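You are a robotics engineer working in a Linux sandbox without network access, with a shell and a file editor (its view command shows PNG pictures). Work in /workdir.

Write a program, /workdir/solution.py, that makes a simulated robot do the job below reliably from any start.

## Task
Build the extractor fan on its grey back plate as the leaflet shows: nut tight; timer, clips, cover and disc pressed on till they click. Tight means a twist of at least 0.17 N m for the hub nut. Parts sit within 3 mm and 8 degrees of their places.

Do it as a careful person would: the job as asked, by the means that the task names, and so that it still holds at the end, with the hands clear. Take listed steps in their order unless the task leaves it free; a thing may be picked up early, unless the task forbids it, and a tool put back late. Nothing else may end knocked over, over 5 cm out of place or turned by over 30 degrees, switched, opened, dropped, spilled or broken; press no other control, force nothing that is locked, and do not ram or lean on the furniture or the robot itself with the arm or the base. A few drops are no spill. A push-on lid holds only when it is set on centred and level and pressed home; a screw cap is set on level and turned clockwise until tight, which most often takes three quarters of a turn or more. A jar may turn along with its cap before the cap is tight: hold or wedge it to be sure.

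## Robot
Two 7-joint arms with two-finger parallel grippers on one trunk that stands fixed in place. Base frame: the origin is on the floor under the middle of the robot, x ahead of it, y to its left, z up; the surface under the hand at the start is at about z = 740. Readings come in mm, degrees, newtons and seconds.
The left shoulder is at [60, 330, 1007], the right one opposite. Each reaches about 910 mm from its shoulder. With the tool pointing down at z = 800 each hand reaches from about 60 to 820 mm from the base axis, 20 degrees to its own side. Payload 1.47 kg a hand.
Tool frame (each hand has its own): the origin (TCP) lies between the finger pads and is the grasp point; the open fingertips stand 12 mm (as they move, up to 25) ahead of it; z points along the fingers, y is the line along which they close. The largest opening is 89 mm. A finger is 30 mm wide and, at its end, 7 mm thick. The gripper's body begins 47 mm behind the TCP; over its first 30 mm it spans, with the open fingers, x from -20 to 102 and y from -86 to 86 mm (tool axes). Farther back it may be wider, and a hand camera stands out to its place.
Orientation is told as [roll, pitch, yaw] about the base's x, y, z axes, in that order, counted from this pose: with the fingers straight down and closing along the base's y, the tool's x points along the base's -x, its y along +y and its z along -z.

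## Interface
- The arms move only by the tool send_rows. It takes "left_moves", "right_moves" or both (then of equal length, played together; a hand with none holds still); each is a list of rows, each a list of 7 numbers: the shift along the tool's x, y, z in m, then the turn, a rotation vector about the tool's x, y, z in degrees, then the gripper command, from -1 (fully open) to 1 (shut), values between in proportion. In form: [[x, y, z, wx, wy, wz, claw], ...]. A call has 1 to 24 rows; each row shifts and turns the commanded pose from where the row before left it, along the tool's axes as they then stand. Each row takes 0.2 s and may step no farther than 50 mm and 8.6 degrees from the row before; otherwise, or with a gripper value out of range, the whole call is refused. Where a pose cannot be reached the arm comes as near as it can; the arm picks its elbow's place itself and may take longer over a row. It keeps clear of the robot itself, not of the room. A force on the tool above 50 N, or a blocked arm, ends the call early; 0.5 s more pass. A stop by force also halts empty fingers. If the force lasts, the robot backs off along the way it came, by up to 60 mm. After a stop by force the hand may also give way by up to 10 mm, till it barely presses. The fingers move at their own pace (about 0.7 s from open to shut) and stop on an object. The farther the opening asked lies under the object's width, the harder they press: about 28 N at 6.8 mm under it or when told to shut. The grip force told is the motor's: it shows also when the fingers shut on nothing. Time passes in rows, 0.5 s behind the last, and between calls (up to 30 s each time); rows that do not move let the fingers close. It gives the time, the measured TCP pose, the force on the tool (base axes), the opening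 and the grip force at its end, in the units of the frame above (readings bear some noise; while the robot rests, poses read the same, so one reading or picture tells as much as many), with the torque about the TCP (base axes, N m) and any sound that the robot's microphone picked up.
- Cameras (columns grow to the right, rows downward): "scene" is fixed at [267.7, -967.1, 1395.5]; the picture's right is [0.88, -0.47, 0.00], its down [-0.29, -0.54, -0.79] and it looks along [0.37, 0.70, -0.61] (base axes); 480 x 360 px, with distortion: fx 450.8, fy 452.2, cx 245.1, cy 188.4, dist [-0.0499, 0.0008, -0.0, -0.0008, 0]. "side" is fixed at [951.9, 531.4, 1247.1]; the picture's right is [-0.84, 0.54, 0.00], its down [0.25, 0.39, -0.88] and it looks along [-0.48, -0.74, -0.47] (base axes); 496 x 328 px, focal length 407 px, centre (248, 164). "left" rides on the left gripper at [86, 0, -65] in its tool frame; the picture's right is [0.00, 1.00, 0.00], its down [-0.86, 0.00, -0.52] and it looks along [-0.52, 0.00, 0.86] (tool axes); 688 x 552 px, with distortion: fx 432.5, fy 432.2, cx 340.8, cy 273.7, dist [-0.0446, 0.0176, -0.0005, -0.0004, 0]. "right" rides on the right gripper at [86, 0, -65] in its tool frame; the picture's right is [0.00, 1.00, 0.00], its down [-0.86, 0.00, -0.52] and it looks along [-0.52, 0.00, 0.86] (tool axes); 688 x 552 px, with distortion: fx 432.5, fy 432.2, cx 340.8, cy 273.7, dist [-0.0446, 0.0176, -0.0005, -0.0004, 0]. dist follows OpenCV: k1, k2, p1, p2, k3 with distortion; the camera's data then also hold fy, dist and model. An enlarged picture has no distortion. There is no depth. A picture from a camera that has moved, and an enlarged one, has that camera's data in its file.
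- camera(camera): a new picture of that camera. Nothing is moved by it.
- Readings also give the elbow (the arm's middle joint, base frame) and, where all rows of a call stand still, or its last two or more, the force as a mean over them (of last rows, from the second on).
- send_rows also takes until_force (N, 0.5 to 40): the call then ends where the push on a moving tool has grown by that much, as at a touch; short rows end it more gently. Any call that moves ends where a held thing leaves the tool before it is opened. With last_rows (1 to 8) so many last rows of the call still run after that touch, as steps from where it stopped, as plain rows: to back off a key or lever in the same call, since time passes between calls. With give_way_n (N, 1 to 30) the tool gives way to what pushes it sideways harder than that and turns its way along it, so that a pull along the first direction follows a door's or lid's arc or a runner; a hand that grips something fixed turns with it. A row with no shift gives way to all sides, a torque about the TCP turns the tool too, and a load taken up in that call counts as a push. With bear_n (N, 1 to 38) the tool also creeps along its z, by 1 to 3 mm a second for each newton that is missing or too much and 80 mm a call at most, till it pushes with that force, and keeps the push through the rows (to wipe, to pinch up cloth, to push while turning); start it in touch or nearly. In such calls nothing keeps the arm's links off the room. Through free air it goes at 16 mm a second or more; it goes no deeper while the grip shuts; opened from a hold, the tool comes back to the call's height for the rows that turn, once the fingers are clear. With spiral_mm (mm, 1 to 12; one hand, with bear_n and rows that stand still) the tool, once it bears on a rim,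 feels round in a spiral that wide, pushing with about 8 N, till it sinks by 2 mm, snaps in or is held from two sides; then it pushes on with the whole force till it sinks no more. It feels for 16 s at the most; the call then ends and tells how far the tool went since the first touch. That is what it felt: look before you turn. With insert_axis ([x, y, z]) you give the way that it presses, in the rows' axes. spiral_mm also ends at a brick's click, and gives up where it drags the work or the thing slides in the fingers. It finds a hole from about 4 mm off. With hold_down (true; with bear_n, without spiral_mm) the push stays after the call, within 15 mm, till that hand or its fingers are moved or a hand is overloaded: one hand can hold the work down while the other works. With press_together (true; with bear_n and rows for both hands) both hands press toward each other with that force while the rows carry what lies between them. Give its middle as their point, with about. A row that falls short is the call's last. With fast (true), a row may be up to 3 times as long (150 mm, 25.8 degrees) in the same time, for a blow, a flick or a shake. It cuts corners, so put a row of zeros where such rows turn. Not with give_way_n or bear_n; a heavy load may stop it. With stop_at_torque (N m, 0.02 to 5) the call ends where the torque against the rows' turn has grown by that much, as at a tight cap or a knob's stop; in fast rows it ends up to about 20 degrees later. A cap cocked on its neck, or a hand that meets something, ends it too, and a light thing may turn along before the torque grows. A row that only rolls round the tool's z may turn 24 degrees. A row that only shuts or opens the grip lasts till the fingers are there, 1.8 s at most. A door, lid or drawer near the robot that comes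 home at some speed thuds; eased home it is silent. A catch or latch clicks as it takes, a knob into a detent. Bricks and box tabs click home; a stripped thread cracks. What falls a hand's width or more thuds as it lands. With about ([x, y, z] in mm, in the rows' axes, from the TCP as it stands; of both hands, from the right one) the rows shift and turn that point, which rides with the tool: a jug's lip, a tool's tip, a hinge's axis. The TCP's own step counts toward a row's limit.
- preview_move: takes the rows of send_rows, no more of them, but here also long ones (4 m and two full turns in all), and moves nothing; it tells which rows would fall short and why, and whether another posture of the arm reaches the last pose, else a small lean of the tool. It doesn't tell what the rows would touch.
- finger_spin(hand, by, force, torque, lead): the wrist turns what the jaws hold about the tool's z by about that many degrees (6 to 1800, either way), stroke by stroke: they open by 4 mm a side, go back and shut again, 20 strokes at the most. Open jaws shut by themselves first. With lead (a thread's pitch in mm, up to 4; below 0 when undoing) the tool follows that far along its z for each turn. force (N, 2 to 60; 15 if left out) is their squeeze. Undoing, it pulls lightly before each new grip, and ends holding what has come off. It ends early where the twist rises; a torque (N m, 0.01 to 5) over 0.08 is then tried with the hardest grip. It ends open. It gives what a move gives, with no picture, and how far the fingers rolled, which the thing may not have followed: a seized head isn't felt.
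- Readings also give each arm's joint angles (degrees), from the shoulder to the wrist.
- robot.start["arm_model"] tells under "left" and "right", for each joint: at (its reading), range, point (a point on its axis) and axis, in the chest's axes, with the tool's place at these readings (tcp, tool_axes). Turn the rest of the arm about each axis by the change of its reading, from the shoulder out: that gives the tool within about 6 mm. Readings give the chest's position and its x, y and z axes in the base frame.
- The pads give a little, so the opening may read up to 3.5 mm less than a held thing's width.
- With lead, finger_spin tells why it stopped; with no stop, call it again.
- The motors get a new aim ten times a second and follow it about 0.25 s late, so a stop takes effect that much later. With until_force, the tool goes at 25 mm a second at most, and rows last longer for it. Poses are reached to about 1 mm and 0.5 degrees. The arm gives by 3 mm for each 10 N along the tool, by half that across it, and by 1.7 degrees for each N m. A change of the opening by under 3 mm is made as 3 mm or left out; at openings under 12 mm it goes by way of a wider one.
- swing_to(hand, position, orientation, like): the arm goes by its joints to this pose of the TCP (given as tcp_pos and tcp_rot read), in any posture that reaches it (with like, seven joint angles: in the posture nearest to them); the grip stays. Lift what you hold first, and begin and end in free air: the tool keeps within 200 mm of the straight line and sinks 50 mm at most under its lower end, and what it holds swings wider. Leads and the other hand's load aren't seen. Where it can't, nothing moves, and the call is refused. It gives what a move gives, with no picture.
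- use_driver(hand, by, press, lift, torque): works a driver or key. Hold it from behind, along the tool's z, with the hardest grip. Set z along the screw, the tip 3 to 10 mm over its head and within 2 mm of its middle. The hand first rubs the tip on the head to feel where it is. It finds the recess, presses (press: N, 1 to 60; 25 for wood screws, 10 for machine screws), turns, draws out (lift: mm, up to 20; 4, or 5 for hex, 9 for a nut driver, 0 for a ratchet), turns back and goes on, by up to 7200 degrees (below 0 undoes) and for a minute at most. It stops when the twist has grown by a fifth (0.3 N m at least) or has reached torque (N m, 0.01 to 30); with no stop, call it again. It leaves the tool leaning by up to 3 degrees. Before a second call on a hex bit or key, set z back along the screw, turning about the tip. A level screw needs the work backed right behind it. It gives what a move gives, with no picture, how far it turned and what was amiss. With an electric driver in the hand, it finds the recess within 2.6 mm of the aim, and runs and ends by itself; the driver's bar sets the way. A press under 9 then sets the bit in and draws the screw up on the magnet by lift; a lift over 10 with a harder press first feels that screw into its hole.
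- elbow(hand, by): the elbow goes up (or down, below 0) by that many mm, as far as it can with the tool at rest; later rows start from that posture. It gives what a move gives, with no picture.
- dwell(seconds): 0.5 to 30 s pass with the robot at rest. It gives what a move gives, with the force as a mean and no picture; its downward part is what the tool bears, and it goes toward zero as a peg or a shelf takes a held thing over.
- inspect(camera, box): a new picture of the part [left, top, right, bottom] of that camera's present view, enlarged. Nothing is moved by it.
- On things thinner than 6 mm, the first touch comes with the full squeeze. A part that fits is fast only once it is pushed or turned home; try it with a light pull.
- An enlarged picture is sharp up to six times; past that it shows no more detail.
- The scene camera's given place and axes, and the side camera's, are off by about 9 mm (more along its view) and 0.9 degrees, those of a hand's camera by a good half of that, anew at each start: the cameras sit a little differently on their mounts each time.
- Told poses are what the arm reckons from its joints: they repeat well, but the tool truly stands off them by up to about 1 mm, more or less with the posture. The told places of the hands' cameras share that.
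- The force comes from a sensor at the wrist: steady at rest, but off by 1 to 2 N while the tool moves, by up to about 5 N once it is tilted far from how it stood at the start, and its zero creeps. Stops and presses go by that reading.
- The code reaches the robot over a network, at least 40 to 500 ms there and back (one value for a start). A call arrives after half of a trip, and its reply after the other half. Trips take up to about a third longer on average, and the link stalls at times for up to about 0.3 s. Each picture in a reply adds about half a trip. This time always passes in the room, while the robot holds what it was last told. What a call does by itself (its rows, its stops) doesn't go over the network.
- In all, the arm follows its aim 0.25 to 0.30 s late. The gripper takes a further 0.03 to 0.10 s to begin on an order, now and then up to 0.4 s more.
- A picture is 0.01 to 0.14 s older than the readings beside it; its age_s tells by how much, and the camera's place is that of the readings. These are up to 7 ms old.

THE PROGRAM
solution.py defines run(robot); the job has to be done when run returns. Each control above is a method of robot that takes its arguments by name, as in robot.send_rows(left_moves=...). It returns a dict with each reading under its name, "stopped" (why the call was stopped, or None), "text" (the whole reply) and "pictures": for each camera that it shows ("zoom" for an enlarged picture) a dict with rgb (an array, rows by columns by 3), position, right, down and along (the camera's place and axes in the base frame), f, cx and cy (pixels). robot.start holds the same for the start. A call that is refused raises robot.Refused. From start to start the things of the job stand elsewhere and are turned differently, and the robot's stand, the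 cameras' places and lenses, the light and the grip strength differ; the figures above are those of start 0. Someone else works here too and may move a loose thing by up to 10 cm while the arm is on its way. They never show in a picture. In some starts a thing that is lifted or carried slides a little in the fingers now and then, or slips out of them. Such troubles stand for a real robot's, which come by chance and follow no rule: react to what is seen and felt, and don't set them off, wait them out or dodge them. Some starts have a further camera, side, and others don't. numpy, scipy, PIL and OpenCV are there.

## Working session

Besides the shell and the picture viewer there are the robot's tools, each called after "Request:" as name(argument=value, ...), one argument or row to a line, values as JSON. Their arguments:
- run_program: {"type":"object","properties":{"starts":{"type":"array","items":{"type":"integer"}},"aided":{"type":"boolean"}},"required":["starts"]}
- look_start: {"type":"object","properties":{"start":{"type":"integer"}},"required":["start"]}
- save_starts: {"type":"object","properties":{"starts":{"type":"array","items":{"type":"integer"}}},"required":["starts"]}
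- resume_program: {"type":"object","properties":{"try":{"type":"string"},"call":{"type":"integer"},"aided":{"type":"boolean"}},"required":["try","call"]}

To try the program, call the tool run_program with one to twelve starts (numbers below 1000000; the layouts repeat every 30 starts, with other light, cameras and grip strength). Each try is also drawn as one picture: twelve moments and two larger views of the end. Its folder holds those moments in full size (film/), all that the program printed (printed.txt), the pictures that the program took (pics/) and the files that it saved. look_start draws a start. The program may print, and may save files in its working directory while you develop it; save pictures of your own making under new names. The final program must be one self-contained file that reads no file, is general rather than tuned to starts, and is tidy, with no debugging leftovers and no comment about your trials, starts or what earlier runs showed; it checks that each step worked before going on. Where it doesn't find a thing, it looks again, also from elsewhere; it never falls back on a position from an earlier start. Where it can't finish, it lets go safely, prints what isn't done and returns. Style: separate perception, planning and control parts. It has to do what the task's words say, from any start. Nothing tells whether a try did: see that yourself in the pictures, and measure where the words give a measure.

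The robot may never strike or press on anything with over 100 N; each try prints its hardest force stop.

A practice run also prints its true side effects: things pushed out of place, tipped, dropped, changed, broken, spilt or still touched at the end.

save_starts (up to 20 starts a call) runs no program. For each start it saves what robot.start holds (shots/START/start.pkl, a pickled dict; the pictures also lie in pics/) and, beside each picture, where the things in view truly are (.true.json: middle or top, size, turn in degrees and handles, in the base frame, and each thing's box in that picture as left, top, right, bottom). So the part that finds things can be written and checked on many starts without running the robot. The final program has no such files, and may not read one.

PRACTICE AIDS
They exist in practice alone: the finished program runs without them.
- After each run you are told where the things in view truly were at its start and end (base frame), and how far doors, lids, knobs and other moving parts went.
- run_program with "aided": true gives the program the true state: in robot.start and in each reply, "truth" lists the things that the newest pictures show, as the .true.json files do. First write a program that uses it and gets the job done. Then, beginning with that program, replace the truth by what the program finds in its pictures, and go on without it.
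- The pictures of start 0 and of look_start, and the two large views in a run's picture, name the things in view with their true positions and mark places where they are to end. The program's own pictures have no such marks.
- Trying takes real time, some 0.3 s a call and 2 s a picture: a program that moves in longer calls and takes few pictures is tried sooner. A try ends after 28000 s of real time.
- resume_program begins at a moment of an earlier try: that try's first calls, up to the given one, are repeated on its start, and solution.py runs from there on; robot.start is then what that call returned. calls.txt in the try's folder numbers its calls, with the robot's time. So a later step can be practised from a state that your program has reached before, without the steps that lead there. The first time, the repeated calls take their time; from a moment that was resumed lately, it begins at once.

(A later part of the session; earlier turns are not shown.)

```bash
cd /workdir; ls; ls runs | tail -20; wc -l src/*.py; cat build.sh show.sh
```

```text
build.sh
dev
mont.py
pics
runs
shots
show.sh
solution.py
src
start0
tr.py
003_start0
004_start0
005_start0
006_start0
007_start0
008_start0
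009_start0
010_start0
011_start0
011_start1
012_start10
012_start12
012_start18
012_start27
012_start28
012_start3
012_start6
013_start1
014_start1
015_start1
  204 src/1_geometry.py
  175 src/2_shapes.py
  371 src/3_percept.py
  179 src/4_plan.py
   98 src/5_control.py
  183 src/6_job.py
   25 src/9_dev.py
 1235 total
#!/bin/sh
cd /workdir; cat src/[0-9]*.py > ${1:-dev/lib.py}
#!/bin/sh
# show.sh RUN FROM [lines]: the log from a step on, shortened
sed -n "/===== $2/,\$p" /workdir/runs/$1/log.txt | sed 's/stopped in row \([0-9]*\) ([a-z]* hand): the force on the tool changed by as much as was asked[^"]*/TOUCH\1/; s/  */ /g; s/\[ /[/g' | grep -v '^keep' | cut -c1-${4:-260} | head -${3:-100}
```

```bash
cd /workdir; cat src/1_geometry.py src/2_shapes.py
```

```text
"""Builds the extractor fan on its back plate, as the leaflet shows.

The file has five parts: geometry, the shapes of the things, perception, planning, control.
The job itself comes last. Lengths are in mm, angles in degrees, and a pose is a 4 x 4 matrix.
"""
import itertools
from dataclasses import dataclass
from functools import cached_property, lru_cache

import cv2
import numpy as np
from numpy.linalg import inv, norm
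from scipy.spatial.transform import Rotation

# ======================================================================================
# Geometry
# ======================================================================================

TABLE_Z = 740.0
FINGERS_DOWN = np.diag([-1.0, 1.0, -1.0])


def pose(position=(0, 0, 0), turn=(0, 0, 0)):
    """The pose with this position and rotation vector."""
    matrix = np.eye(4)
    matrix[:3, :3] = Rotation.from_rotvec(turn, degrees=True).as_matrix()
    matrix[:3, 3] = position
    return matrix


def upright(x, y, z, yaw=0.0):
    return pose((x, y, z), (0, 0, yaw))


def tool_pose(position, roll_pitch_yaw):
    """The pose of a tool, from the figures that the robot tells."""
    matrix = pose(position)
    matrix[:3, :3] = Rotation.from_euler('xyz', roll_pitch_yaw, degrees=True).as_matrix() @ FINGERS_DOWN
    return matrix


def raised(matrix, height):
    return pose((0, 0, height)) @ matrix


def turn_of(matrix):
    return Rotation.from_matrix(matrix[:3, :3]).as_rotvec(degrees=True)


def yaw_of(matrix):
    return np.degrees(np.arctan2(matrix[1, 0], matrix[0, 0]))


def lean_of(matrix):
    """The angle between a pose's z axis and the vertical, whichever way it points."""
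    return np.degrees(np.arccos(min(1.0, abs(matrix[2, 2]))))


def carry(matrix, points):
    return np.asarray(points, float) @ matrix[:3, :3].T + matrix[:3, 3]


def wrap(angle, period=360.0):
    return (angle + period / 2) % period - period / 2


def heading(angle):
    return np.array([np.cos(np.radians(angle)), np.sin(np.radians(angle))])


def apart(first, second):
    """The level distance between two poses."""
    return norm(first[:2, 3] - second[:2, 3])


@dataclass
class Solid:
    """An upright box (half: its two half widths) or tube (half: its radius)."""
    at: tuple
    half: tuple
    bottom: float
    top: float
    bore: float = 0.0

    def level_distance(self, points):
        offset = points[..., :2] - self.at
        if len(self.half) == 1:
            return norm(offset, axis=-1) - self.half[0]
        beyond = np.abs(offset) - self.half
        return norm(np.maximum(beyond, 0), axis=-1) + np.minimum(beyond.max(axis=-1), 0)

    def hides(self, points, ways, lengths):
        """Which rays, from points along unit ways for these lengths, pass through the solid."""
        skin = 0.15
        offset = points[:, :2] - self.at

        def slab(start, way, low, high):
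            ends = (np.array([[low + skin], [high - skin]]) - start) / np.where(abs(way) < 1e-9, 1e-9, way)
            return ends.min(axis=0), ends.max(axis=0)

        def circle(radius):
            a = (ways[:, :2] ** 2).sum(axis=1) + 1e-12
            b = (offset * ways[:, :2]).sum(axis=1)
            root = np.sqrt(np.maximum(b * b - a * ((offset ** 2).sum(axis=1) - radius ** 2), 0))
            return (-b - root) / a, (-b + root) / a

        def inside(*spans):
            spans += (slab(points[:, 2], ways[:, 2], self.bottom, self.top), (0 * lengths, lengths))
            return np.maximum(np.min([s[1] for s in spans], axis=0) - np.max([s[0] for s in spans], axis=0), 0)

        if len(self.half) == 2:
            return inside(*(slab(offset[:, k], ways[:, k], -self.half[k], self.half[k]) for k in (0, 1))) > 0.2
        hollow = inside(circle(self.bore + skin)) if self.bore else 0
        return inside(circle(self.half[0] - skin)) - hollow > 0.2


class Shape:
    """The edges that a thing shows in pictures and the solids that it fills, in its own frame."""

    def __init__(self):
        self.points, self.tangents = np.zeros((0, 3)), np.zeros((0, 3))
        self.walls, self.solids = [], []

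    def _edge(self, points, tangents):
        self.points = np.vstack([self.points, points])
        self.tangents = np.vstack([self.tangents, tangents])
        return self

    def ring(self, radius, z, at=(0, 0)):
        count = int(np.clip(4 * radius, 14, 56))
        cos, sin = heading(np.arange(count) * 360 / count)
        return self._edge(np.c_[at[0] + radius * cos, at[1] + radius * sin, 0 * cos + z], np.c_[-sin, cos, 0 * cos])

    def line(self, start, end, count=None):
        way = np.subtract(end, start, dtype=float)
        count = count or int(np.clip(norm(way) / 2.5, 4, 24))
        shares = np.linspace(0.08, 0.92, count)[:, None]
        return self._edge(start + way * shares, way / norm(way) + 0 * shares)

    def rectangle(self, half, z, at=(0, 0)):
        corners = [(at[0] + i * half[0], at[1] + j * half[1], z) for i, j in ((1, 1), (-1, 1), (-1, -1), (1, -1))]
        for k in range(4):
            self.line(corners[k - 1], corners[k])
        return self

    def tube(self, radius, bottom, top, at=(0, 0), bore=0.0, outlined=True):
        self.solids.append(Solid(at, (radius,), bottom, top, bore))
        if outlined:
            self.walls.append(self.solids[-1])
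        return self

    def box(self, half, bottom, top, at=(0, 0)):
        self.solids.append(Solid(at, half, bottom, top))
        return self

    def fence(self, half, thickness, bottom, top, at=(0, 0)):
        """Four thin walls round a rectangle."""
        t = thickness / 2
        for side in (-1, 1):
            self.box((t, half[1]), bottom, top, (at[0] + side * (half[0] - t), at[1]))
            self.box((half[0], t), bottom, top, (at[0], at[1] + side * (half[1] - t)))
        return self

    def edges_from(self, eye):
        """All edge points and their tangents, with the outlines of round walls as this eye sees them."""
        points, tangents = [self.points], [self.tangents]
        for wall in self.walls:
            offset = eye[:2] - wall.at
            towards = np.degrees(np.arctan2(offset[1], offset[0]))
            aside = np.degrees(np.arccos(wall.half[0] / max(norm(offset), wall.half[0])))
            count = int(np.clip((wall.top - wall.bottom) / 2, 3, 9))
            heights = wall.bottom + (wall.top - wall.bottom) * np.linspace(0.12, 0.88, count)
            for side in (-1, 1):
                spot = wall.at + wall.half[0] * heading(towards + side * aside)
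                points.append(np.c_[np.tile(spot, (count, 1)), heights])
                tangents.append(np.tile([0.0, 0.0, 1.0], (count, 1)))
        return np.vstack(points), np.vstack(tangents)

    def hides(self, points, eye):
        lengths = norm(eye - points, axis=1)
        ways = (eye - points) / lengths[:, None]
        hidden = np.zeros(len(points), bool)
        for solid in self.solids:
            hidden |= solid.hides(points, ways, lengths)
        return hidden

    def clearances(self, points):
        """How far the points stay from each solid, beside or above it."""
        return [np.maximum(solid.level_distance(points), points[..., 2] - solid.top).min() for solid in self.solids]

    def rise_needed(self, points, margin):
        """How far the points have to rise to be this far above every solid that they come this near."""
        return max(np.max(solid.top + margin - points[:, 2], where=solid.level_distance(points) < margin,
                          initial=-np.inf) for solid in self.solids)

    @cached_property
    def soles(self):
        """Points round the foot of each solid."""
        ways = heading(np.arange(0, 360, 7.5)).T
        rims = [(solid, ways * solid.half[0] if len(solid.half) == 1 else np.clip(1.5 * ways, -1, 1) * solid.half)
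                for solid in self.solids]
        return np.vstack([np.c_[rim + solid.at, np.full(len(rim), solid.bottom)] for solid, rim in rims])


# ======================================================================================
# The shapes of the things
# ======================================================================================

OPEN_GAP = 88.8
PIN_ANGLES = (0, 120, 240)
PINS = [tuple(40 * heading(angle)) for angle in PIN_ANGLES]
SEAT, CUP, FRAME = (-62, 0), (68, 50), (70, -45)


def tip_ahead(gap):
    """How far the fingertips stand ahead of the TCP at this opening."""
    return np.interp(gap, (0, 18, 31, 45, 56, 67, OPEN_GAP), (24.7, 25.3, 24.9, 23.6, 22.1, 19.7, 12.2))


def finger_outline():
    """The edges along which a hand's camera sees its own open fingers against the background."""
    shape = Shape()
    for side in (-1, 1):
        pad, back = side * 44.73, side * 51.74
        shape.line((-10, pad, 11.07), (9, pad, 11.07), 20).line((-15.42, pad, 5), (-15.42, pad, -21), 20)
        shape.line((15.37, back, 7), (15.37, back, -5), 20)
        shape.line((13.6, side * 47.2, 11.75), (13.6, side * 50.7, 11.75), 12)
    return shape


def finger_solids(gap):
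    shape, tip = Shape(), tip_ahead(gap)
    for side in (-1, 1):
        shape.box((16, 4.3), tip - 40, tip + 0.5, (0, side * (gap / 2 + 3.6)))
        shape.box((8.5, 4), tip - 40, tip - 7, (0, side * (gap / 2 + 10)))
        shape.box((14, 20), tip - 70, tip - 36, (0, side * (gap / 2 + 19)))
    return shape


@lru_cache(maxsize=None)
def hand_points(gap):
    """Points all over the outside of a hand, in its tool frame."""
    tip, inner = tip_ahead(gap), gap / 2
    halves = [((-15.4, 15.4), (inner, inner + 7.4), (tip - 38, tip), 4.5),
              ((-7.5, 7.5), (inner + 7.4, inner + 13.2), (tip - 38, tip - 8), 6),
              ((-14, 14), (inner, inner + 19), (tip - 54, tip - 38), 10),
              ((-9, 9), (inner + 19, inner + 33), (tip - 60, tip - 46), 14),
              ((-9, 9), (inner + 33, min(inner + 53, 89)), (tip - 75, tip - 55), 10),
              ((-22, 22), (0, 53), (-80, -45), 11),
              ((-41, 41), (0, 56), (-260, -80), 20),
              ((-59, -32), (0, 20), (-122, -75), 14),
              ((36, 76), (0, 10), (-125, -80), 14),
              ((72, 114), (0, 16), (-100, -59), 11)]
    points = []
    for *sides, spacing in halves:
        box = np.array(list(itertools.product(*(np.linspace(a, b, int(np.ceil((b - a) / spacing)) + 1)
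                                                for a, b in sides))))
        points.append(box[((box == box.min(axis=0)) | (box == box.max(axis=0))).any(axis=1)])
    return np.vstack(points + [half * (1, -1, 1) for half in points])


def plate_shape():
    shape = Shape().box((100, 85), 0, 4).fence((96.5, 81.5), 3, 4, 13).fence((19, 25), 2.5, 4, 12, FRAME)
    shape.ring(27, 11.1, SEAT).ring(24.45, 11.1, SEAT).ring(23.45, 10, SEAT).tube(27, 4, 11, SEAT, 24, False)
    shape.ring(15, 17.9, CUP).ring(12.17, 17.9, CUP).ring(11.47, 16.85, CUP).tube(15, 4, 17.8, CUP, 11.9)
    shape.rectangle((4, 16), 4.06, FRAME).rectangle((19, 25), 12, FRAME).rectangle((100, 85), 4)
    for pin in PINS:
        shape.ring(1.76, 30, pin).tube(2.94, 4, 27.5, pin)
    return shape


def drum(radius, height, shoulder=None, crown=None):
    """An upright cylinder; above the height of a shoulder it narrows to the radius of its crown."""
    shape = Shape().ring(radius, 0).ring(radius, shoulder or height).tube(radius, 0, shoulder or height)
    return shape.ring(crown, height).tube(crown, 0, height, outlined=False) if crown else shape


def shutter_shape():
    shape = Shape().ring(23, 0).ring(23, 20).ring(20, 20).tube(23, 0, 20, bore=20).tube(23, 0, 8, outlined=False)
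    return shape.line((-19, 1.1, 12), (19, 1.1, 12)).line((-19, -1.1, 12), (19, -1.1, 12))


def timer_shape():
    shape = Shape().box((16, 22), 0, 23.5).rectangle((16, 22), 23.5).ring(5, 24)
    for x, y in itertools.product((-16, 16), (-22, 22)):
        shape.line((x, y, 2), (x, y, 23.5))
    return shape


def motor_shape():
    shape = drum(24, 28, 26, 22).ring(24, 8.9).ring(24, 16.5).tube(3.9, 28, 65).ring(2.9, 66)
    for angle, ear in zip(PIN_ANGLES, PINS):
        shape.ring(8.5, 2.9, ear).ring(3.6, 2.9, ear).tube(8.5, 0, 2.9, ear, outlined=False)
        shape.tube(6, 0, 2.9, tuple(29 * heading(angle)), outlined=False)
    return shape


def impeller_shape():
    return Shape().ring(15, 27).ring(4.4, 27).tube(15, 16, 27).tube(50, 0, 16, outlined=False)


def cover_shape():
    shape = Shape().box((100, 85), 0, 86.5).rectangle((100, 85), 87).rectangle((100, 85), 0)
    for x, y in itertools.product((-100, 100), (-85, 85)):
        shape.line((x, y, 0), (x, y, 87))
    for slot, side, lip in itertools.product(range(-7, 8), (-1, 1), (-2.15, 2.15)):
        shape.line((24 * side, 10.57 * slot + lip, 86.5), (70 * side, 10.57 * slot + lip, 86.5), 3)
    for slot, x in itertools.product(range(-7, 8), (-72, 72)):
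        shape.line((x, 10.57 * slot - 0.5, 87), (x, 10.57 * slot + 0.5, 87), 1)
    return shape.ring(22, 100.4).ring(20.6, 102).ring(22, 87).tube(22, 87, 100.4).tube(20.6, 87, 102, outlined=False)


def leaflet_shape():
    """A board that leans back from its foot, which lies along the x axis."""
    shape = Shape().line((-210, 0, 2), (210, 0, 2), 48)
    for x in (-210, 210):
        shape.line((x, 0, 2), (x, 87, 162))
    for step in range(1, 14):
        depth = 195 - 144 * (step - 1) / 13
        shape.box((210, depth / 2), 0, 265 * step / 13, (0, 197 - depth / 2))
    return shape


# A colour runs from its matt to its glossy hue, and over a range of brightness. Hues are the logarithms
# of red and of blue over green, the brightness is that of green; all are counted from the table's wood.
WOOD = ((0.0, 0.0), (0.0, 0.0), (-1.0, 0.4))
GREY = ((-0.26, 0.40), (-0.17, 0.27), (-0.7, 1.0))
BLACK = ((-0.22, 0.38), (-0.06, 0.14), (-2.2, -0.65))
ORANGE = ((0.35, -0.48), (0.15, 0.06), (-0.9, 0.5))
YELLOW = ((-0.04, -0.70), (-0.12, -0.16), (-0.3, 0.7))
BRASS = ((0.11, -0.55), (-0.12, -0.22), (-1.0, 0.9))
BLUE = ((-0.66, 0.86), (-0.36, 0.60), (-1.0, 0.3))
TEAL = ((-1.12, 0.32), (-0.60, 0.30), (-0.9, 0.6))


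@dataclass(eq=False)
class Kind:
    """What is known of one kind of thing beforehand."""
    name: str
    shape: Shape
    colour: tuple
    face: Solid              # the coloured face that shows from above
    count: int = 1
    period: float = 0.0      # it looks the same after a turn by this much; 0 for a round thing

    @property
    def size(self):
        return norm(self.face.half)

    def yaws(self, step):
        return np.arange(0, self.period, step) if self.period else [0.0]


def face(half, z, bore=0.0):
    return Solid((0, 0), half, z, z, bore)


PLATE = Kind('back plate', plate_shape(), GREY, face((100, 85), 9), period=360)
COVER = Kind('cover', cover_shape(), GREY, face((100, 85), 87), period=180)
LEAFLET = Kind('leaflet', leaflet_shape(), GREY, Solid((0, 25), (210, 25), 4, 4), period=360)
CAPACITOR = Kind('capacitor', drum(11, 40, 39, 10), YELLOW, face((10.5,), 40))
TIMER = Kind('timer', timer_shape(), BLUE, face((16, 22), 24, 5), period=180)
SHUTTER = Kind('shutter', shutter_shape(), GREY, face((23,), 20), period=180)
MOUNT = Kind('mount', drum(8, 11).ring(3.4, 11), BLACK, face((8,), 11), count=3)
MOTOR = Kind('motor', motor_shape(), GREY, face((23,), 27), period=120)
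CLIP = Kind('clip', drum(7.5, 14, 12, 6.8), ORANGE, face((7,), 13), count=3)
IMPELLER = Kind('impeller', impeller_shape(), TEAL, face((15,), 27, 4.4))
NUT = Kind('nut', drum(12.3, 12).ring(4.2, 12), BRASS, face((12,), 12, 4.2))
DISC = Kind('disc', drum(28, 18, 15, 26), GREY, face((27,), 17))
KINDS = (PLATE, COVER, LEAFLET, CAPACITOR, TIMER, SHUTTER, MOUNT, MOTOR, CLIP, IMPELLER, NUT, DISC)


@dataclass(eq=False)
class Thing:
    kind: Kind
    place: np.ndarray
    score: float = 1.0
```

```bash
cd /workdir; cat src/3_percept.py
```

```text
# ======================================================================================
# Perception
# ======================================================================================

NOMINAL_MOUNT = pose((86.4, 0, -64.8), (0, -31.13, 0)) @ pose(turn=(0, 0, 90))
LEAST_SCORE = 0.3


class View:
    """A hand camera's picture, freed of distortion, and the pose that it was taken from."""

    def __init__(self, picture, tool, gap, mount):
        self.rgb, self.tool, self.gap, self.camera = picture['rgb'], tool, gap, tool @ mount
        self.focal, self.centre = picture['f'], np.array([picture['cx'], picture['cy']])
        self.size = self.rgb.shape[1::-1]
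        if picture.get('dist') is not None:
            lens = np.array([[self.focal, 0, self.centre[0]], [0, picture['fy'], self.centre[1]], [0, 0, 1]])
            ideal = lens.copy()
            ideal[1, 1] = self.focal
            maps = cv2.initUndistortRectifyMap(lens, np.array(picture['dist'], float), None, ideal,
                                               self.size, cv2.CV_32FC1)
            self.rgb = cv2.remap(self.rgb, *maps, cv2.INTER_CUBIC, borderMode=cv2.BORDER_REPLICATE)
        self.tone = cv2.GaussianBlur(16 * np.sqrt(self.rgb.astype(np.float32) + 4), (0, 0), 0.9)

    @cached_property
    def tints(self):
        """The hue and the brightness of each pixel, counted from the table's wood."""
        red, green, blue = np.moveaxis(2 * np.log(self.tone / 16), 2, 0)
        tints = np.dstack([red - green, blue - green, green])
        wood = np.array([0.26, -0.43, 4.7])
        woody = tints[(abs(tints - wood) < (0.16, 0.15, 0.9)).all(axis=2)]
        return (tints - (np.median(woody, axis=0) if len(woody) > 5000 else wood)).astype(np.float32)

    @cached_property
    def field(self):
        return edge_field(self.tone, 3.5, 1.2)

    @cached_property
    def unmasked(self):
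        """1 where the picture shows the room, 0 where it shows the fingers."""
        mask = np.ones(self.size[::-1], np.float32)
        for box in finger_solids(self.gap).solids:
            corners = list(itertools.product(*((box.at[k] - box.half[k], box.at[k] + box.half[k]) for k in (0, 1)),
                                             (box.bottom, box.top)))
            hull = cv2.convexHull(self.project(carry(self.tool, corners))[0].astype(np.int32))
            cv2.fillConvexPoly(mask, hull, 0)
        return cv2.erode(mask, np.ones((7, 7)), borderValue=0)

    def plane_map(self, corner, z, step):
        """The homography from a level plane, in steps from a corner, to the picture."""
        plane = np.array([[step, 0, corner[0]], [0, step, corner[1]], [0, 0, z], [0, 0, 1]])
        lens = np.array([[self.focal, 0, self.centre[0]], [0, self.focal, self.centre[1]], [0, 0, 1]])
        return lens @ (inv(self.camera) @ plane)[:3]

    def project(self, points):
        """The pixels and depths of points in the base frame."""
        local = carry(inv(self.camera), points)
        depths = np.maximum(local[..., 2], 1.0)
        return local[..., :2] / depths[..., None] * self.focal + self.centre, depths

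    def shows(self, pixels, margin=4):
        return ((pixels > margin) & (pixels < np.subtract(self.size, margin + 1))).all(axis=-1)

    def hidden(self, points, others):
        """Which points lie behind the fingers or behind one of the other things."""
        hidden = np.zeros(len(points), bool)
        for shape, place in [(finger_solids(self.gap), self.tool)] + [(o.kind.shape, o.place) for o in others]:
            back = inv(place)
            hidden |= shape.hides(carry(back, points), carry(back, self.camera[:3, 3]))
        return hidden

    def edges(self, shape, place, others=None):
        """The visible edge points of a shape: base frame, pixel, normal in the picture, depth."""
        eye = carry(inv(place), self.camera[:3, 3])
        local, tangents = shape.edges_from(eye)
        points = carry(place, local)
        pixels, depths = self.project(points)
        ways = self.project(carry(place, local + 0.1 * tangents))[0] - pixels
        lengths = norm(ways, axis=1)
        keep = self.shows(pixels) & (lengths > 0.025 * self.focal / depths) & ~shape.hides(local, eye)
        if others is not None:
            keep &= ~self.hidden(points, others)
        normals = ways[keep, ::-1] * (-1, 1) / lengths[keep, None]
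        return points[keep], pixels[keep], normals, depths[keep]

    def nearest_edges(self, pixels, normals, reach):
        """Along each normal, the offset (pixels) and strength of the likeliest edge within reach."""
        steps = np.arange(-reach - 2, reach + 3, dtype=np.float32)
        lines = pixels[:, None] + normals[:, None] * steps[None, :, None]
        along = (normals[:, ::-1] * (-1, 1))[:, None]
        profiles = sum(sample(self.tone, lines + k * along) for k in (-1.2, 0, 1.2)) / 3
        slopes = norm(profiles[:, 2:] - profiles[:, :-2], axis=2) / 2
        before, middle, after, steps = slopes[:, :-2], slopes[:, 1:-1], slopes[:, 2:], steps[2:-2]
        peaks = np.where((middle >= after) & (middle > before), middle, 0)
        best = np.arange(len(pixels)), np.argmax(np.sqrt(peaks) * np.exp(-1.5 * (steps / reach) ** 2), axis=1)
        fine = 0.5 * (before - after)[best] / np.minimum((before - 2 * middle + after)[best], -1e-6)
        return steps[best[1]] + np.clip(fine, -1, 1), peaks[best]


def sample(image, pixels):
    pixels = pixels.astype(np.float32)
    return cv2.remap(image, pixels[..., 0], pixels[..., 1], cv2.INTER_LINEAR, borderMode=cv2.BORDER_REPLICATE)


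def fit_edges(shape, place, views, spread, reaches, others=None, pivot=(0, 0, 0)):
    """Moves a shape till its edges lie on those in the views. Gives the pose and its support (0 to 1).

    spread says how far the pose may be off, along and about its own axes through the pivot;
    reaches are the distances (mm) over which edges are sought, round by round.
    """
    spread = np.array(spread, float)
    free = spread > 0
    start, shift, support = place @ pose(pivot), np.zeros(6), 0.0
    for reach in reaches:
        rows, misses, weights, grains = [], [], [], []
        frame = start @ pose(shift[:3], shift[3:])
        for view in views:
            points, pixels, normals, depths = view.edges(shape, frame @ inv(pose(pivot)), others)
            if not len(points):
                continue
            grain = depths / view.focal
            offsets, strengths = view.nearest_edges(pixels, normals, max(2, round(reach / np.median(grain))))
            slant = ((pixels - view.centre) * normals).sum(axis=1) / view.focal
            pushes = np.c_[normals, -slant] @ view.camera[:3, :3].T @ frame[:3, :3]
            rows.append(np.c_[pushes, np.radians(np.cross(carry(inv(frame), points), pushes))][:, free])
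            misses.append(offsets * grain)
            weights.append(strengths ** 2 / (strengths ** 2 + 2.5 ** 2))
            grains.append(grain)
        if sum(map(len, rows)) < 12:
            return place, 0.0
        rows, misses, weights, grains = map(np.concatenate, (rows, misses, weights, grains))
        scale, step = np.maximum(0.6 * grains, reach / 4), np.zeros(free.sum())
        for _ in range(8):
            trust = weights / (1 + ((misses - rows @ step) / scale) ** 2) / (2 * scale) ** 2
            step = np.linalg.solve(rows.T @ (rows * trust[:, None]) + np.diag(spread[free] ** -2),
                                   rows.T @ (trust * misses) - shift[free] / spread[free] ** 2)
        shift[free] += step
        support = np.mean(weights * np.exp(-((misses - rows @ step) / np.maximum(grains, 0.3)) ** 2))
    return start @ pose(shift[:3], shift[3:]) @ inv(pose(pivot)), support


def edge_field(tone, faint, blur):
    """The direction of the edges in a picture, as a vector of twice their angle; long where they are plain."""
    across, down = (cv2.Sobel(tone, cv2.CV_32F, *order, scale=1 / 8) for order in ((1, 0), (0, 1)))
    xx, yy, xy = (across ** 2).sum(axis=2), (down ** 2).sum(axis=2), (across * down).sum(axis=2)
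    return cv2.GaussianBlur(np.dstack([xx - yy, 2 * xy]) / (xx + yy + faint ** 2)[..., None], (0, 0), blur)


def doubled(normals):
    return np.c_[normals[:, 0] ** 2 - normals[:, 1] ** 2, 2 * normals[:, 0] * normals[:, 1]]


def sweep(shape, places, shifts, view, field, others=None):
    """Of these poses, each moved by each of the shifts, the one whose edges agree best with the view's."""
    best, best_score = places[0], -1.0
    for place in places:
        points, _, normals, _ = view.edges(shape, place, others)
        if len(points) < 12:
            continue
        for some in np.array_split(shifts, len(shifts) // 4000 + 1):
            pixels = view.project(points + some[:, None])[0]
            scores = ((sample(field, pixels) * doubled(normals)).sum(axis=2) * view.shows(pixels)).mean(axis=1)
            if scores.max() > best_score:
                best, best_score = pose(some[scores.argmax()]) @ place, scores.max()
    return best


def grid(*axes):
    """All combinations of offsets; each axis is given as (half range, step)."""
    return np.array(list(itertools.product(*(np.arange(-(half // step), half // step + 1) * step
                                             for half, step in axes))), float)


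def find_mount(whole, enlarged):
    """How a camera truly sits on its hand, from the outline of the open fingers, and the support.

    The views come with the nominal mount.
    """
    fingers = finger_outline()
    shifts = grid((16, 1), (16, 1), (32, 2)) @ whole.camera[:3, :3].T
    place = sweep(fingers, [whole.tool], shifts, whole, edge_field(whole.tone, 9, 2.5))
    place, _ = fit_edges(fingers, place, [whole], (3, 3, 3, 1, 1, 1), (2, 1.5, 1))
    place, support = fit_edges(fingers, place, enlarged, (3, 3, 3, 1, 1, 1), (0.8, 0.5, 0.3, 0.3))
    return inv(place) @ whole.camera, support


def likeness(tints, colour):
    """How well each tint matches a colour, from 0 to 1."""
    matt, glossy, (dark, bright) = map(np.float32, colour)
    way = glossy - matt
    share = np.clip((tints[..., :2] - matt) @ way / max(way @ way, 1e-6), 0, 1)
    miss = (((tints[..., :2] - matt - share[..., None] * way) / np.float32((0.07, 0.11))) ** 2).sum(axis=-1)
    return np.exp(-miss - ((tints[..., 2] - np.clip(tints[..., 2], dark, bright)) / 0.15) ** 2)


def top_view(views, colour, z, region, step):
    """The edges and a colour in a level plane, as a mean over all views that show each spot."""
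    corner, size = region[0], tuple(((np.subtract(region[1], region[0])) / step).astype(int) + 1)
    sums = np.zeros(size[::-1] + (4,), np.float32)
    for view in views:
        homography = view.plane_map(corner, z, step)
        columns, rows = np.meshgrid(*map(np.arange, size), sparse=True)
        depths = homography[2, 0] * columns + homography[2, 1] * rows + homography[2, 2]
        shrink = step * view.focal / max(view.camera[2, 3] - z, 50) / 1.3

        def lay(image):
            if shrink > 1.2:
                image = cv2.GaussianBlur(image, (0, 0), 0.45 * shrink)
            return cv2.warpPerspective(image, homography, size, flags=cv2.INTER_LINEAR | cv2.WARP_INVERSE_MAP)

        seen = cv2.erode(lay(view.unmasked), np.ones((3, 3))) * ((depths > 20) & (depths < 750))
        if seen.any():
            layers = [edge_field(lay(view.tone), 4, 1.0), lay(likeness(view.tints, colour)), np.ones_like(seen)]
            sums += np.dstack(layers) * seen[..., None]
    return sums[..., :3] / np.maximum(sums[..., 3:], 1)


def face_template(kind, yaw, step):
    """What top_view is correlated with: the face's edges, and its colour against the rim round it."""
    rim = 4 + kind.size / 8
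    reach = int((kind.size + 2 * rim + norm(kind.face.at)) / step) + 1
    spots = np.stack(np.meshgrid(*[np.arange(-reach, reach + 1) * step] * 2), axis=-1)
    turn = upright(0, 0, 0, yaw)[:2, :2]
    distances = kind.face.level_distance(spots @ turn)
    within, around = distances < 0, (distances > rim / 3) & (distances < 2 * rim)
    template = np.zeros(distances.shape + (3,), np.float32)
    template[..., 2] = within / within.sum() - 0.6 * around / around.sum()
    level = (abs(kind.shape.points[:, 2] - kind.face.top) < 5.5) & (kind.shape.tangents[:, 2] == 0)
    columns, rows = (np.round(kind.shape.points[level, :2] @ turn.T / step).astype(int) + reach).T
    np.add.at(template[..., :2], (rows, columns), -doubled(kind.shape.tangents[level, :2] @ turn.T) / level.sum())
    return template


def proposals(views, kind, level, region, count):
    """The likeliest places in a region for things of a kind that stand upright at this level."""
    step = 2.5 if kind.size > 60 else 1.5 if kind.size > 14 else 1.0
    margin = 1.3 * kind.size
    region = np.add(region, [[-margin], [margin]])
    plane = top_view(views, kind.colour, level + kind.face.top, region, step)
    yaws = kind.yaws(np.degrees(2.2 * step / kind.size)) if len(kind.face.half) == 2 else [0.0]
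    if kind is LEAFLET:
        yaws = np.arange(-120, -60, 1.5)
    scores, best_yaws = np.full(plane.shape[:2], -9.0), np.zeros(plane.shape[:2])
    for yaw in yaws:
        template = face_template(kind, yaw, step)
        score = sum(cv2.filter2D(plane[..., k], -1, template[..., k], borderType=cv2.BORDER_CONSTANT)
                    for k in range(3))
        best_yaws[score > scores] = yaw
        scores = np.maximum(scores, score)
    border = int(margin / step)
    scores = np.pad(scores[border:-border, border:-border], border, constant_values=-9)
    places = []
    while len(places) < count and scores.max() > 0.25:
        row, column = np.unravel_index(scores.argmax(), scores.shape)
        places.append(upright(*(region[0] + step * np.array([column, row])), level, best_yaws[row, column]))
        cv2.circle(scores, (int(column), int(row)), int(min(kind.size + 6, 40) / step), -9, -1)
    return places


def face_colour(view, kind, place, others=()):
    """How well the picture has the kind's colour where its face would be; None if that is out of sight."""
    spots = grid(*[(kind.size, kind.size / 5)] * 2) + kind.face.at
    spots = spots[(kind.face.level_distance(spots) < -1) & (norm(spots - kind.face.at, axis=1) >= kind.face.bore)]
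    points = carry(place, np.c_[spots, np.full(len(spots), kind.face.top)])
    pixels = view.project(points)[0]
    pixels = pixels[view.shows(pixels) & ~view.hidden(points, others)]
    if len(pixels) < 0.3 * len(points):
        return None
    return likeness(sample(view.tints, pixels[:, None]), kind.colour).mean()


def wood_around(view, kind, place, others):
    """How much of the ground round a thing looks like the table's top."""
    local = (kind.size + 9) * heading(np.arange(0, 360, 10)).T
    local = np.c_[local, np.zeros(len(local))]
    points = carry(place, local)
    pixels = view.project(points)[0]
    pixels = pixels[view.shows(pixels) & ~view.hidden(points, others + [Thing(kind, place)])]
    return likeness(sample(view.tints, pixels[:, None]), WOOD).mean() if len(pixels) else 0.0


def examine(views, kind, place, others, span=5):
    """Fits a kind near a place. Its score tells how well edges and colour agree."""
    views = [view for view in views if face_colour(view, kind, place, others) is not None]
    if not views:
        return Thing(kind, place, 0.0)
    best = max(views, key=lambda view: len(view.edges(kind.shape, place, others)[0])
               / np.sqrt(norm(view.camera[:3, 3] - place[:3, 3])))
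    if len(kind.face.half) == 1:
        turns = kind.yaws(4)
    else:
        turns = np.arange(-2, 3) * np.degrees(1.5 / kind.size)
        turns = np.r_[turns, turns + 180] if kind is PLATE else turns
    place = sweep(kind.shape, [place @ upright(0, 0, 0, turn) for turn in turns], grid((span, 1), (span, 1), (0, 1)),
                  best, best.field, others)
    place, support = fit_edges(kind.shape, place, views, (3, 3, 0.4, 0, 0, 3 if kind.period else 0),
                               (2.5, 1.5, 1.0), others)
    colour = max(face_colour(view, kind, place, others) or 0.0 for view in views)
    ground = 1.0
    if kind.size < 60 and abs(place[2, 3] - TABLE_Z) < 2:
        ground = max(wood_around(view, kind, place, others) for view in views)
    return Thing(kind, place, support * min(1.0, colour / 0.55) * min(1.0, ground / 0.5))


def overlap(first, second):
    """Whether the middle of either thing lies within the other."""
    return any(min(a.kind.shape.clearances(carry(inv(a.place), b.place[:3, 3] + (0, 0, 1)))) < 0
               for a, b in ((first, second), (second, first)))


def find_things(views, wanted, region, known, level=TABLE_Z):
    """Finds the wanted things (kind: number) in a region, besides the known ones. Large things go first."""
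    found = []
    for large in (True, False):
        others = known + found
        candidates = [examine(views, kind, place, others)
                      for kind, number in wanted.items() if (kind.size > 60) == large
                      for place in proposals(views, kind, level, region, number + 3)]
        for thing in sorted(candidates, key=lambda candidate: -candidate.score):
            if (thing.score > LEAST_SCORE and sum(other.kind is thing.kind for other in found) < wanted[thing.kind]
                    and not any(overlap(thing, other) for other in known + found)):
                found.append(thing)
    return found


def refit(thing, views, others, span):
    """A known thing as new views show it, within a span of where it was."""
    kind = thing.kind
    turns = np.arange(-4, 5) * 1.5 / np.radians(max(kind.size, 40)) if kind.period else [0]
    place = sweep(kind.shape, [thing.place @ upright(0, 0, 0, turn) for turn in turns],
                  grid((span, 0.6), (span, 0.6), (0, 1)), views[0], views[0].field, others)
    place, support = fit_edges(kind.shape, place, views, (2, 2, 0.5, 0, 0, 2 if kind.period else 0),
                               (1.2, 0.8, 0.5, 0.4), others)
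    colour = face_colour(views[0], kind, place, others)
    return Thing(kind, place, support * (1.0 if colour is None else min(1.0, colour / 0.4)))


def refit_held(thing, views, pivot):
    """A thing in the fingers as new views show it. It may have slid along the pads or swung about them."""
    kind, view = thing.kind, views[0]
    shifts = grid((6, 0.5), (1, 0.5), (6, 2)) @ view.tool[:3, :3].T
    spread = (1.5, 1.5, 0.8, 0.5, 0.5, 1.5 if kind.period else 0)
    fits = [fit_edges(kind.shape, start, views, spread, (1.2, 0.8, 0.5, 0.3, 0.3), [], pivot)
            for start in (thing.place, sweep(kind.shape, [thing.place], shifts, view, view.field, []))]
    place, support = fits[1] if fits[1][1] > fits[0][1] + 0.05 else fits[0]
    return Thing(kind, place, support)


class Table:
    """Where the table's top shows bare."""
    REGION = ((170, -780), (930, 560))
    STEP = 4

    def __init__(self, views):
        bare = top_view(views, WOOD, TABLE_Z, self.REGION, self.STEP)[..., 2]
        bare = cv2.morphologyEx((bare > 0.3).astype(np.uint8), cv2.MORPH_CLOSE, np.ones((11, 11)))
        self.room = self.STEP * cv2.distanceTransform(np.pad(bare, 1), cv2.DIST_L2, 5)[1:-1, 1:-1]

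    def free_spots(self, kind, things):
        """Spots where a thing of this kind has room to stand and to be taken."""
        radius = norm(kind.shape.soles[:, :2], axis=1).max()
        rows, columns = np.nonzero(self.room[::5, ::5] > radius + 20)
        spots = np.c_[np.c_[columns, rows] * 5 * self.STEP + self.REGION[0], np.full(len(rows), TABLE_Z)]
        room = np.full(len(spots), np.inf)
        for thing in things:
            local = carry(inv(thing.place), spots)
            for solid in thing.kind.shape.solids:
                room = np.minimum(room, solid.level_distance(local) - radius - min(solid.top, 90) * 0.6)
        return spots[room >= min(35, np.percentile(room, 90)), :2] if len(spots) else []
```

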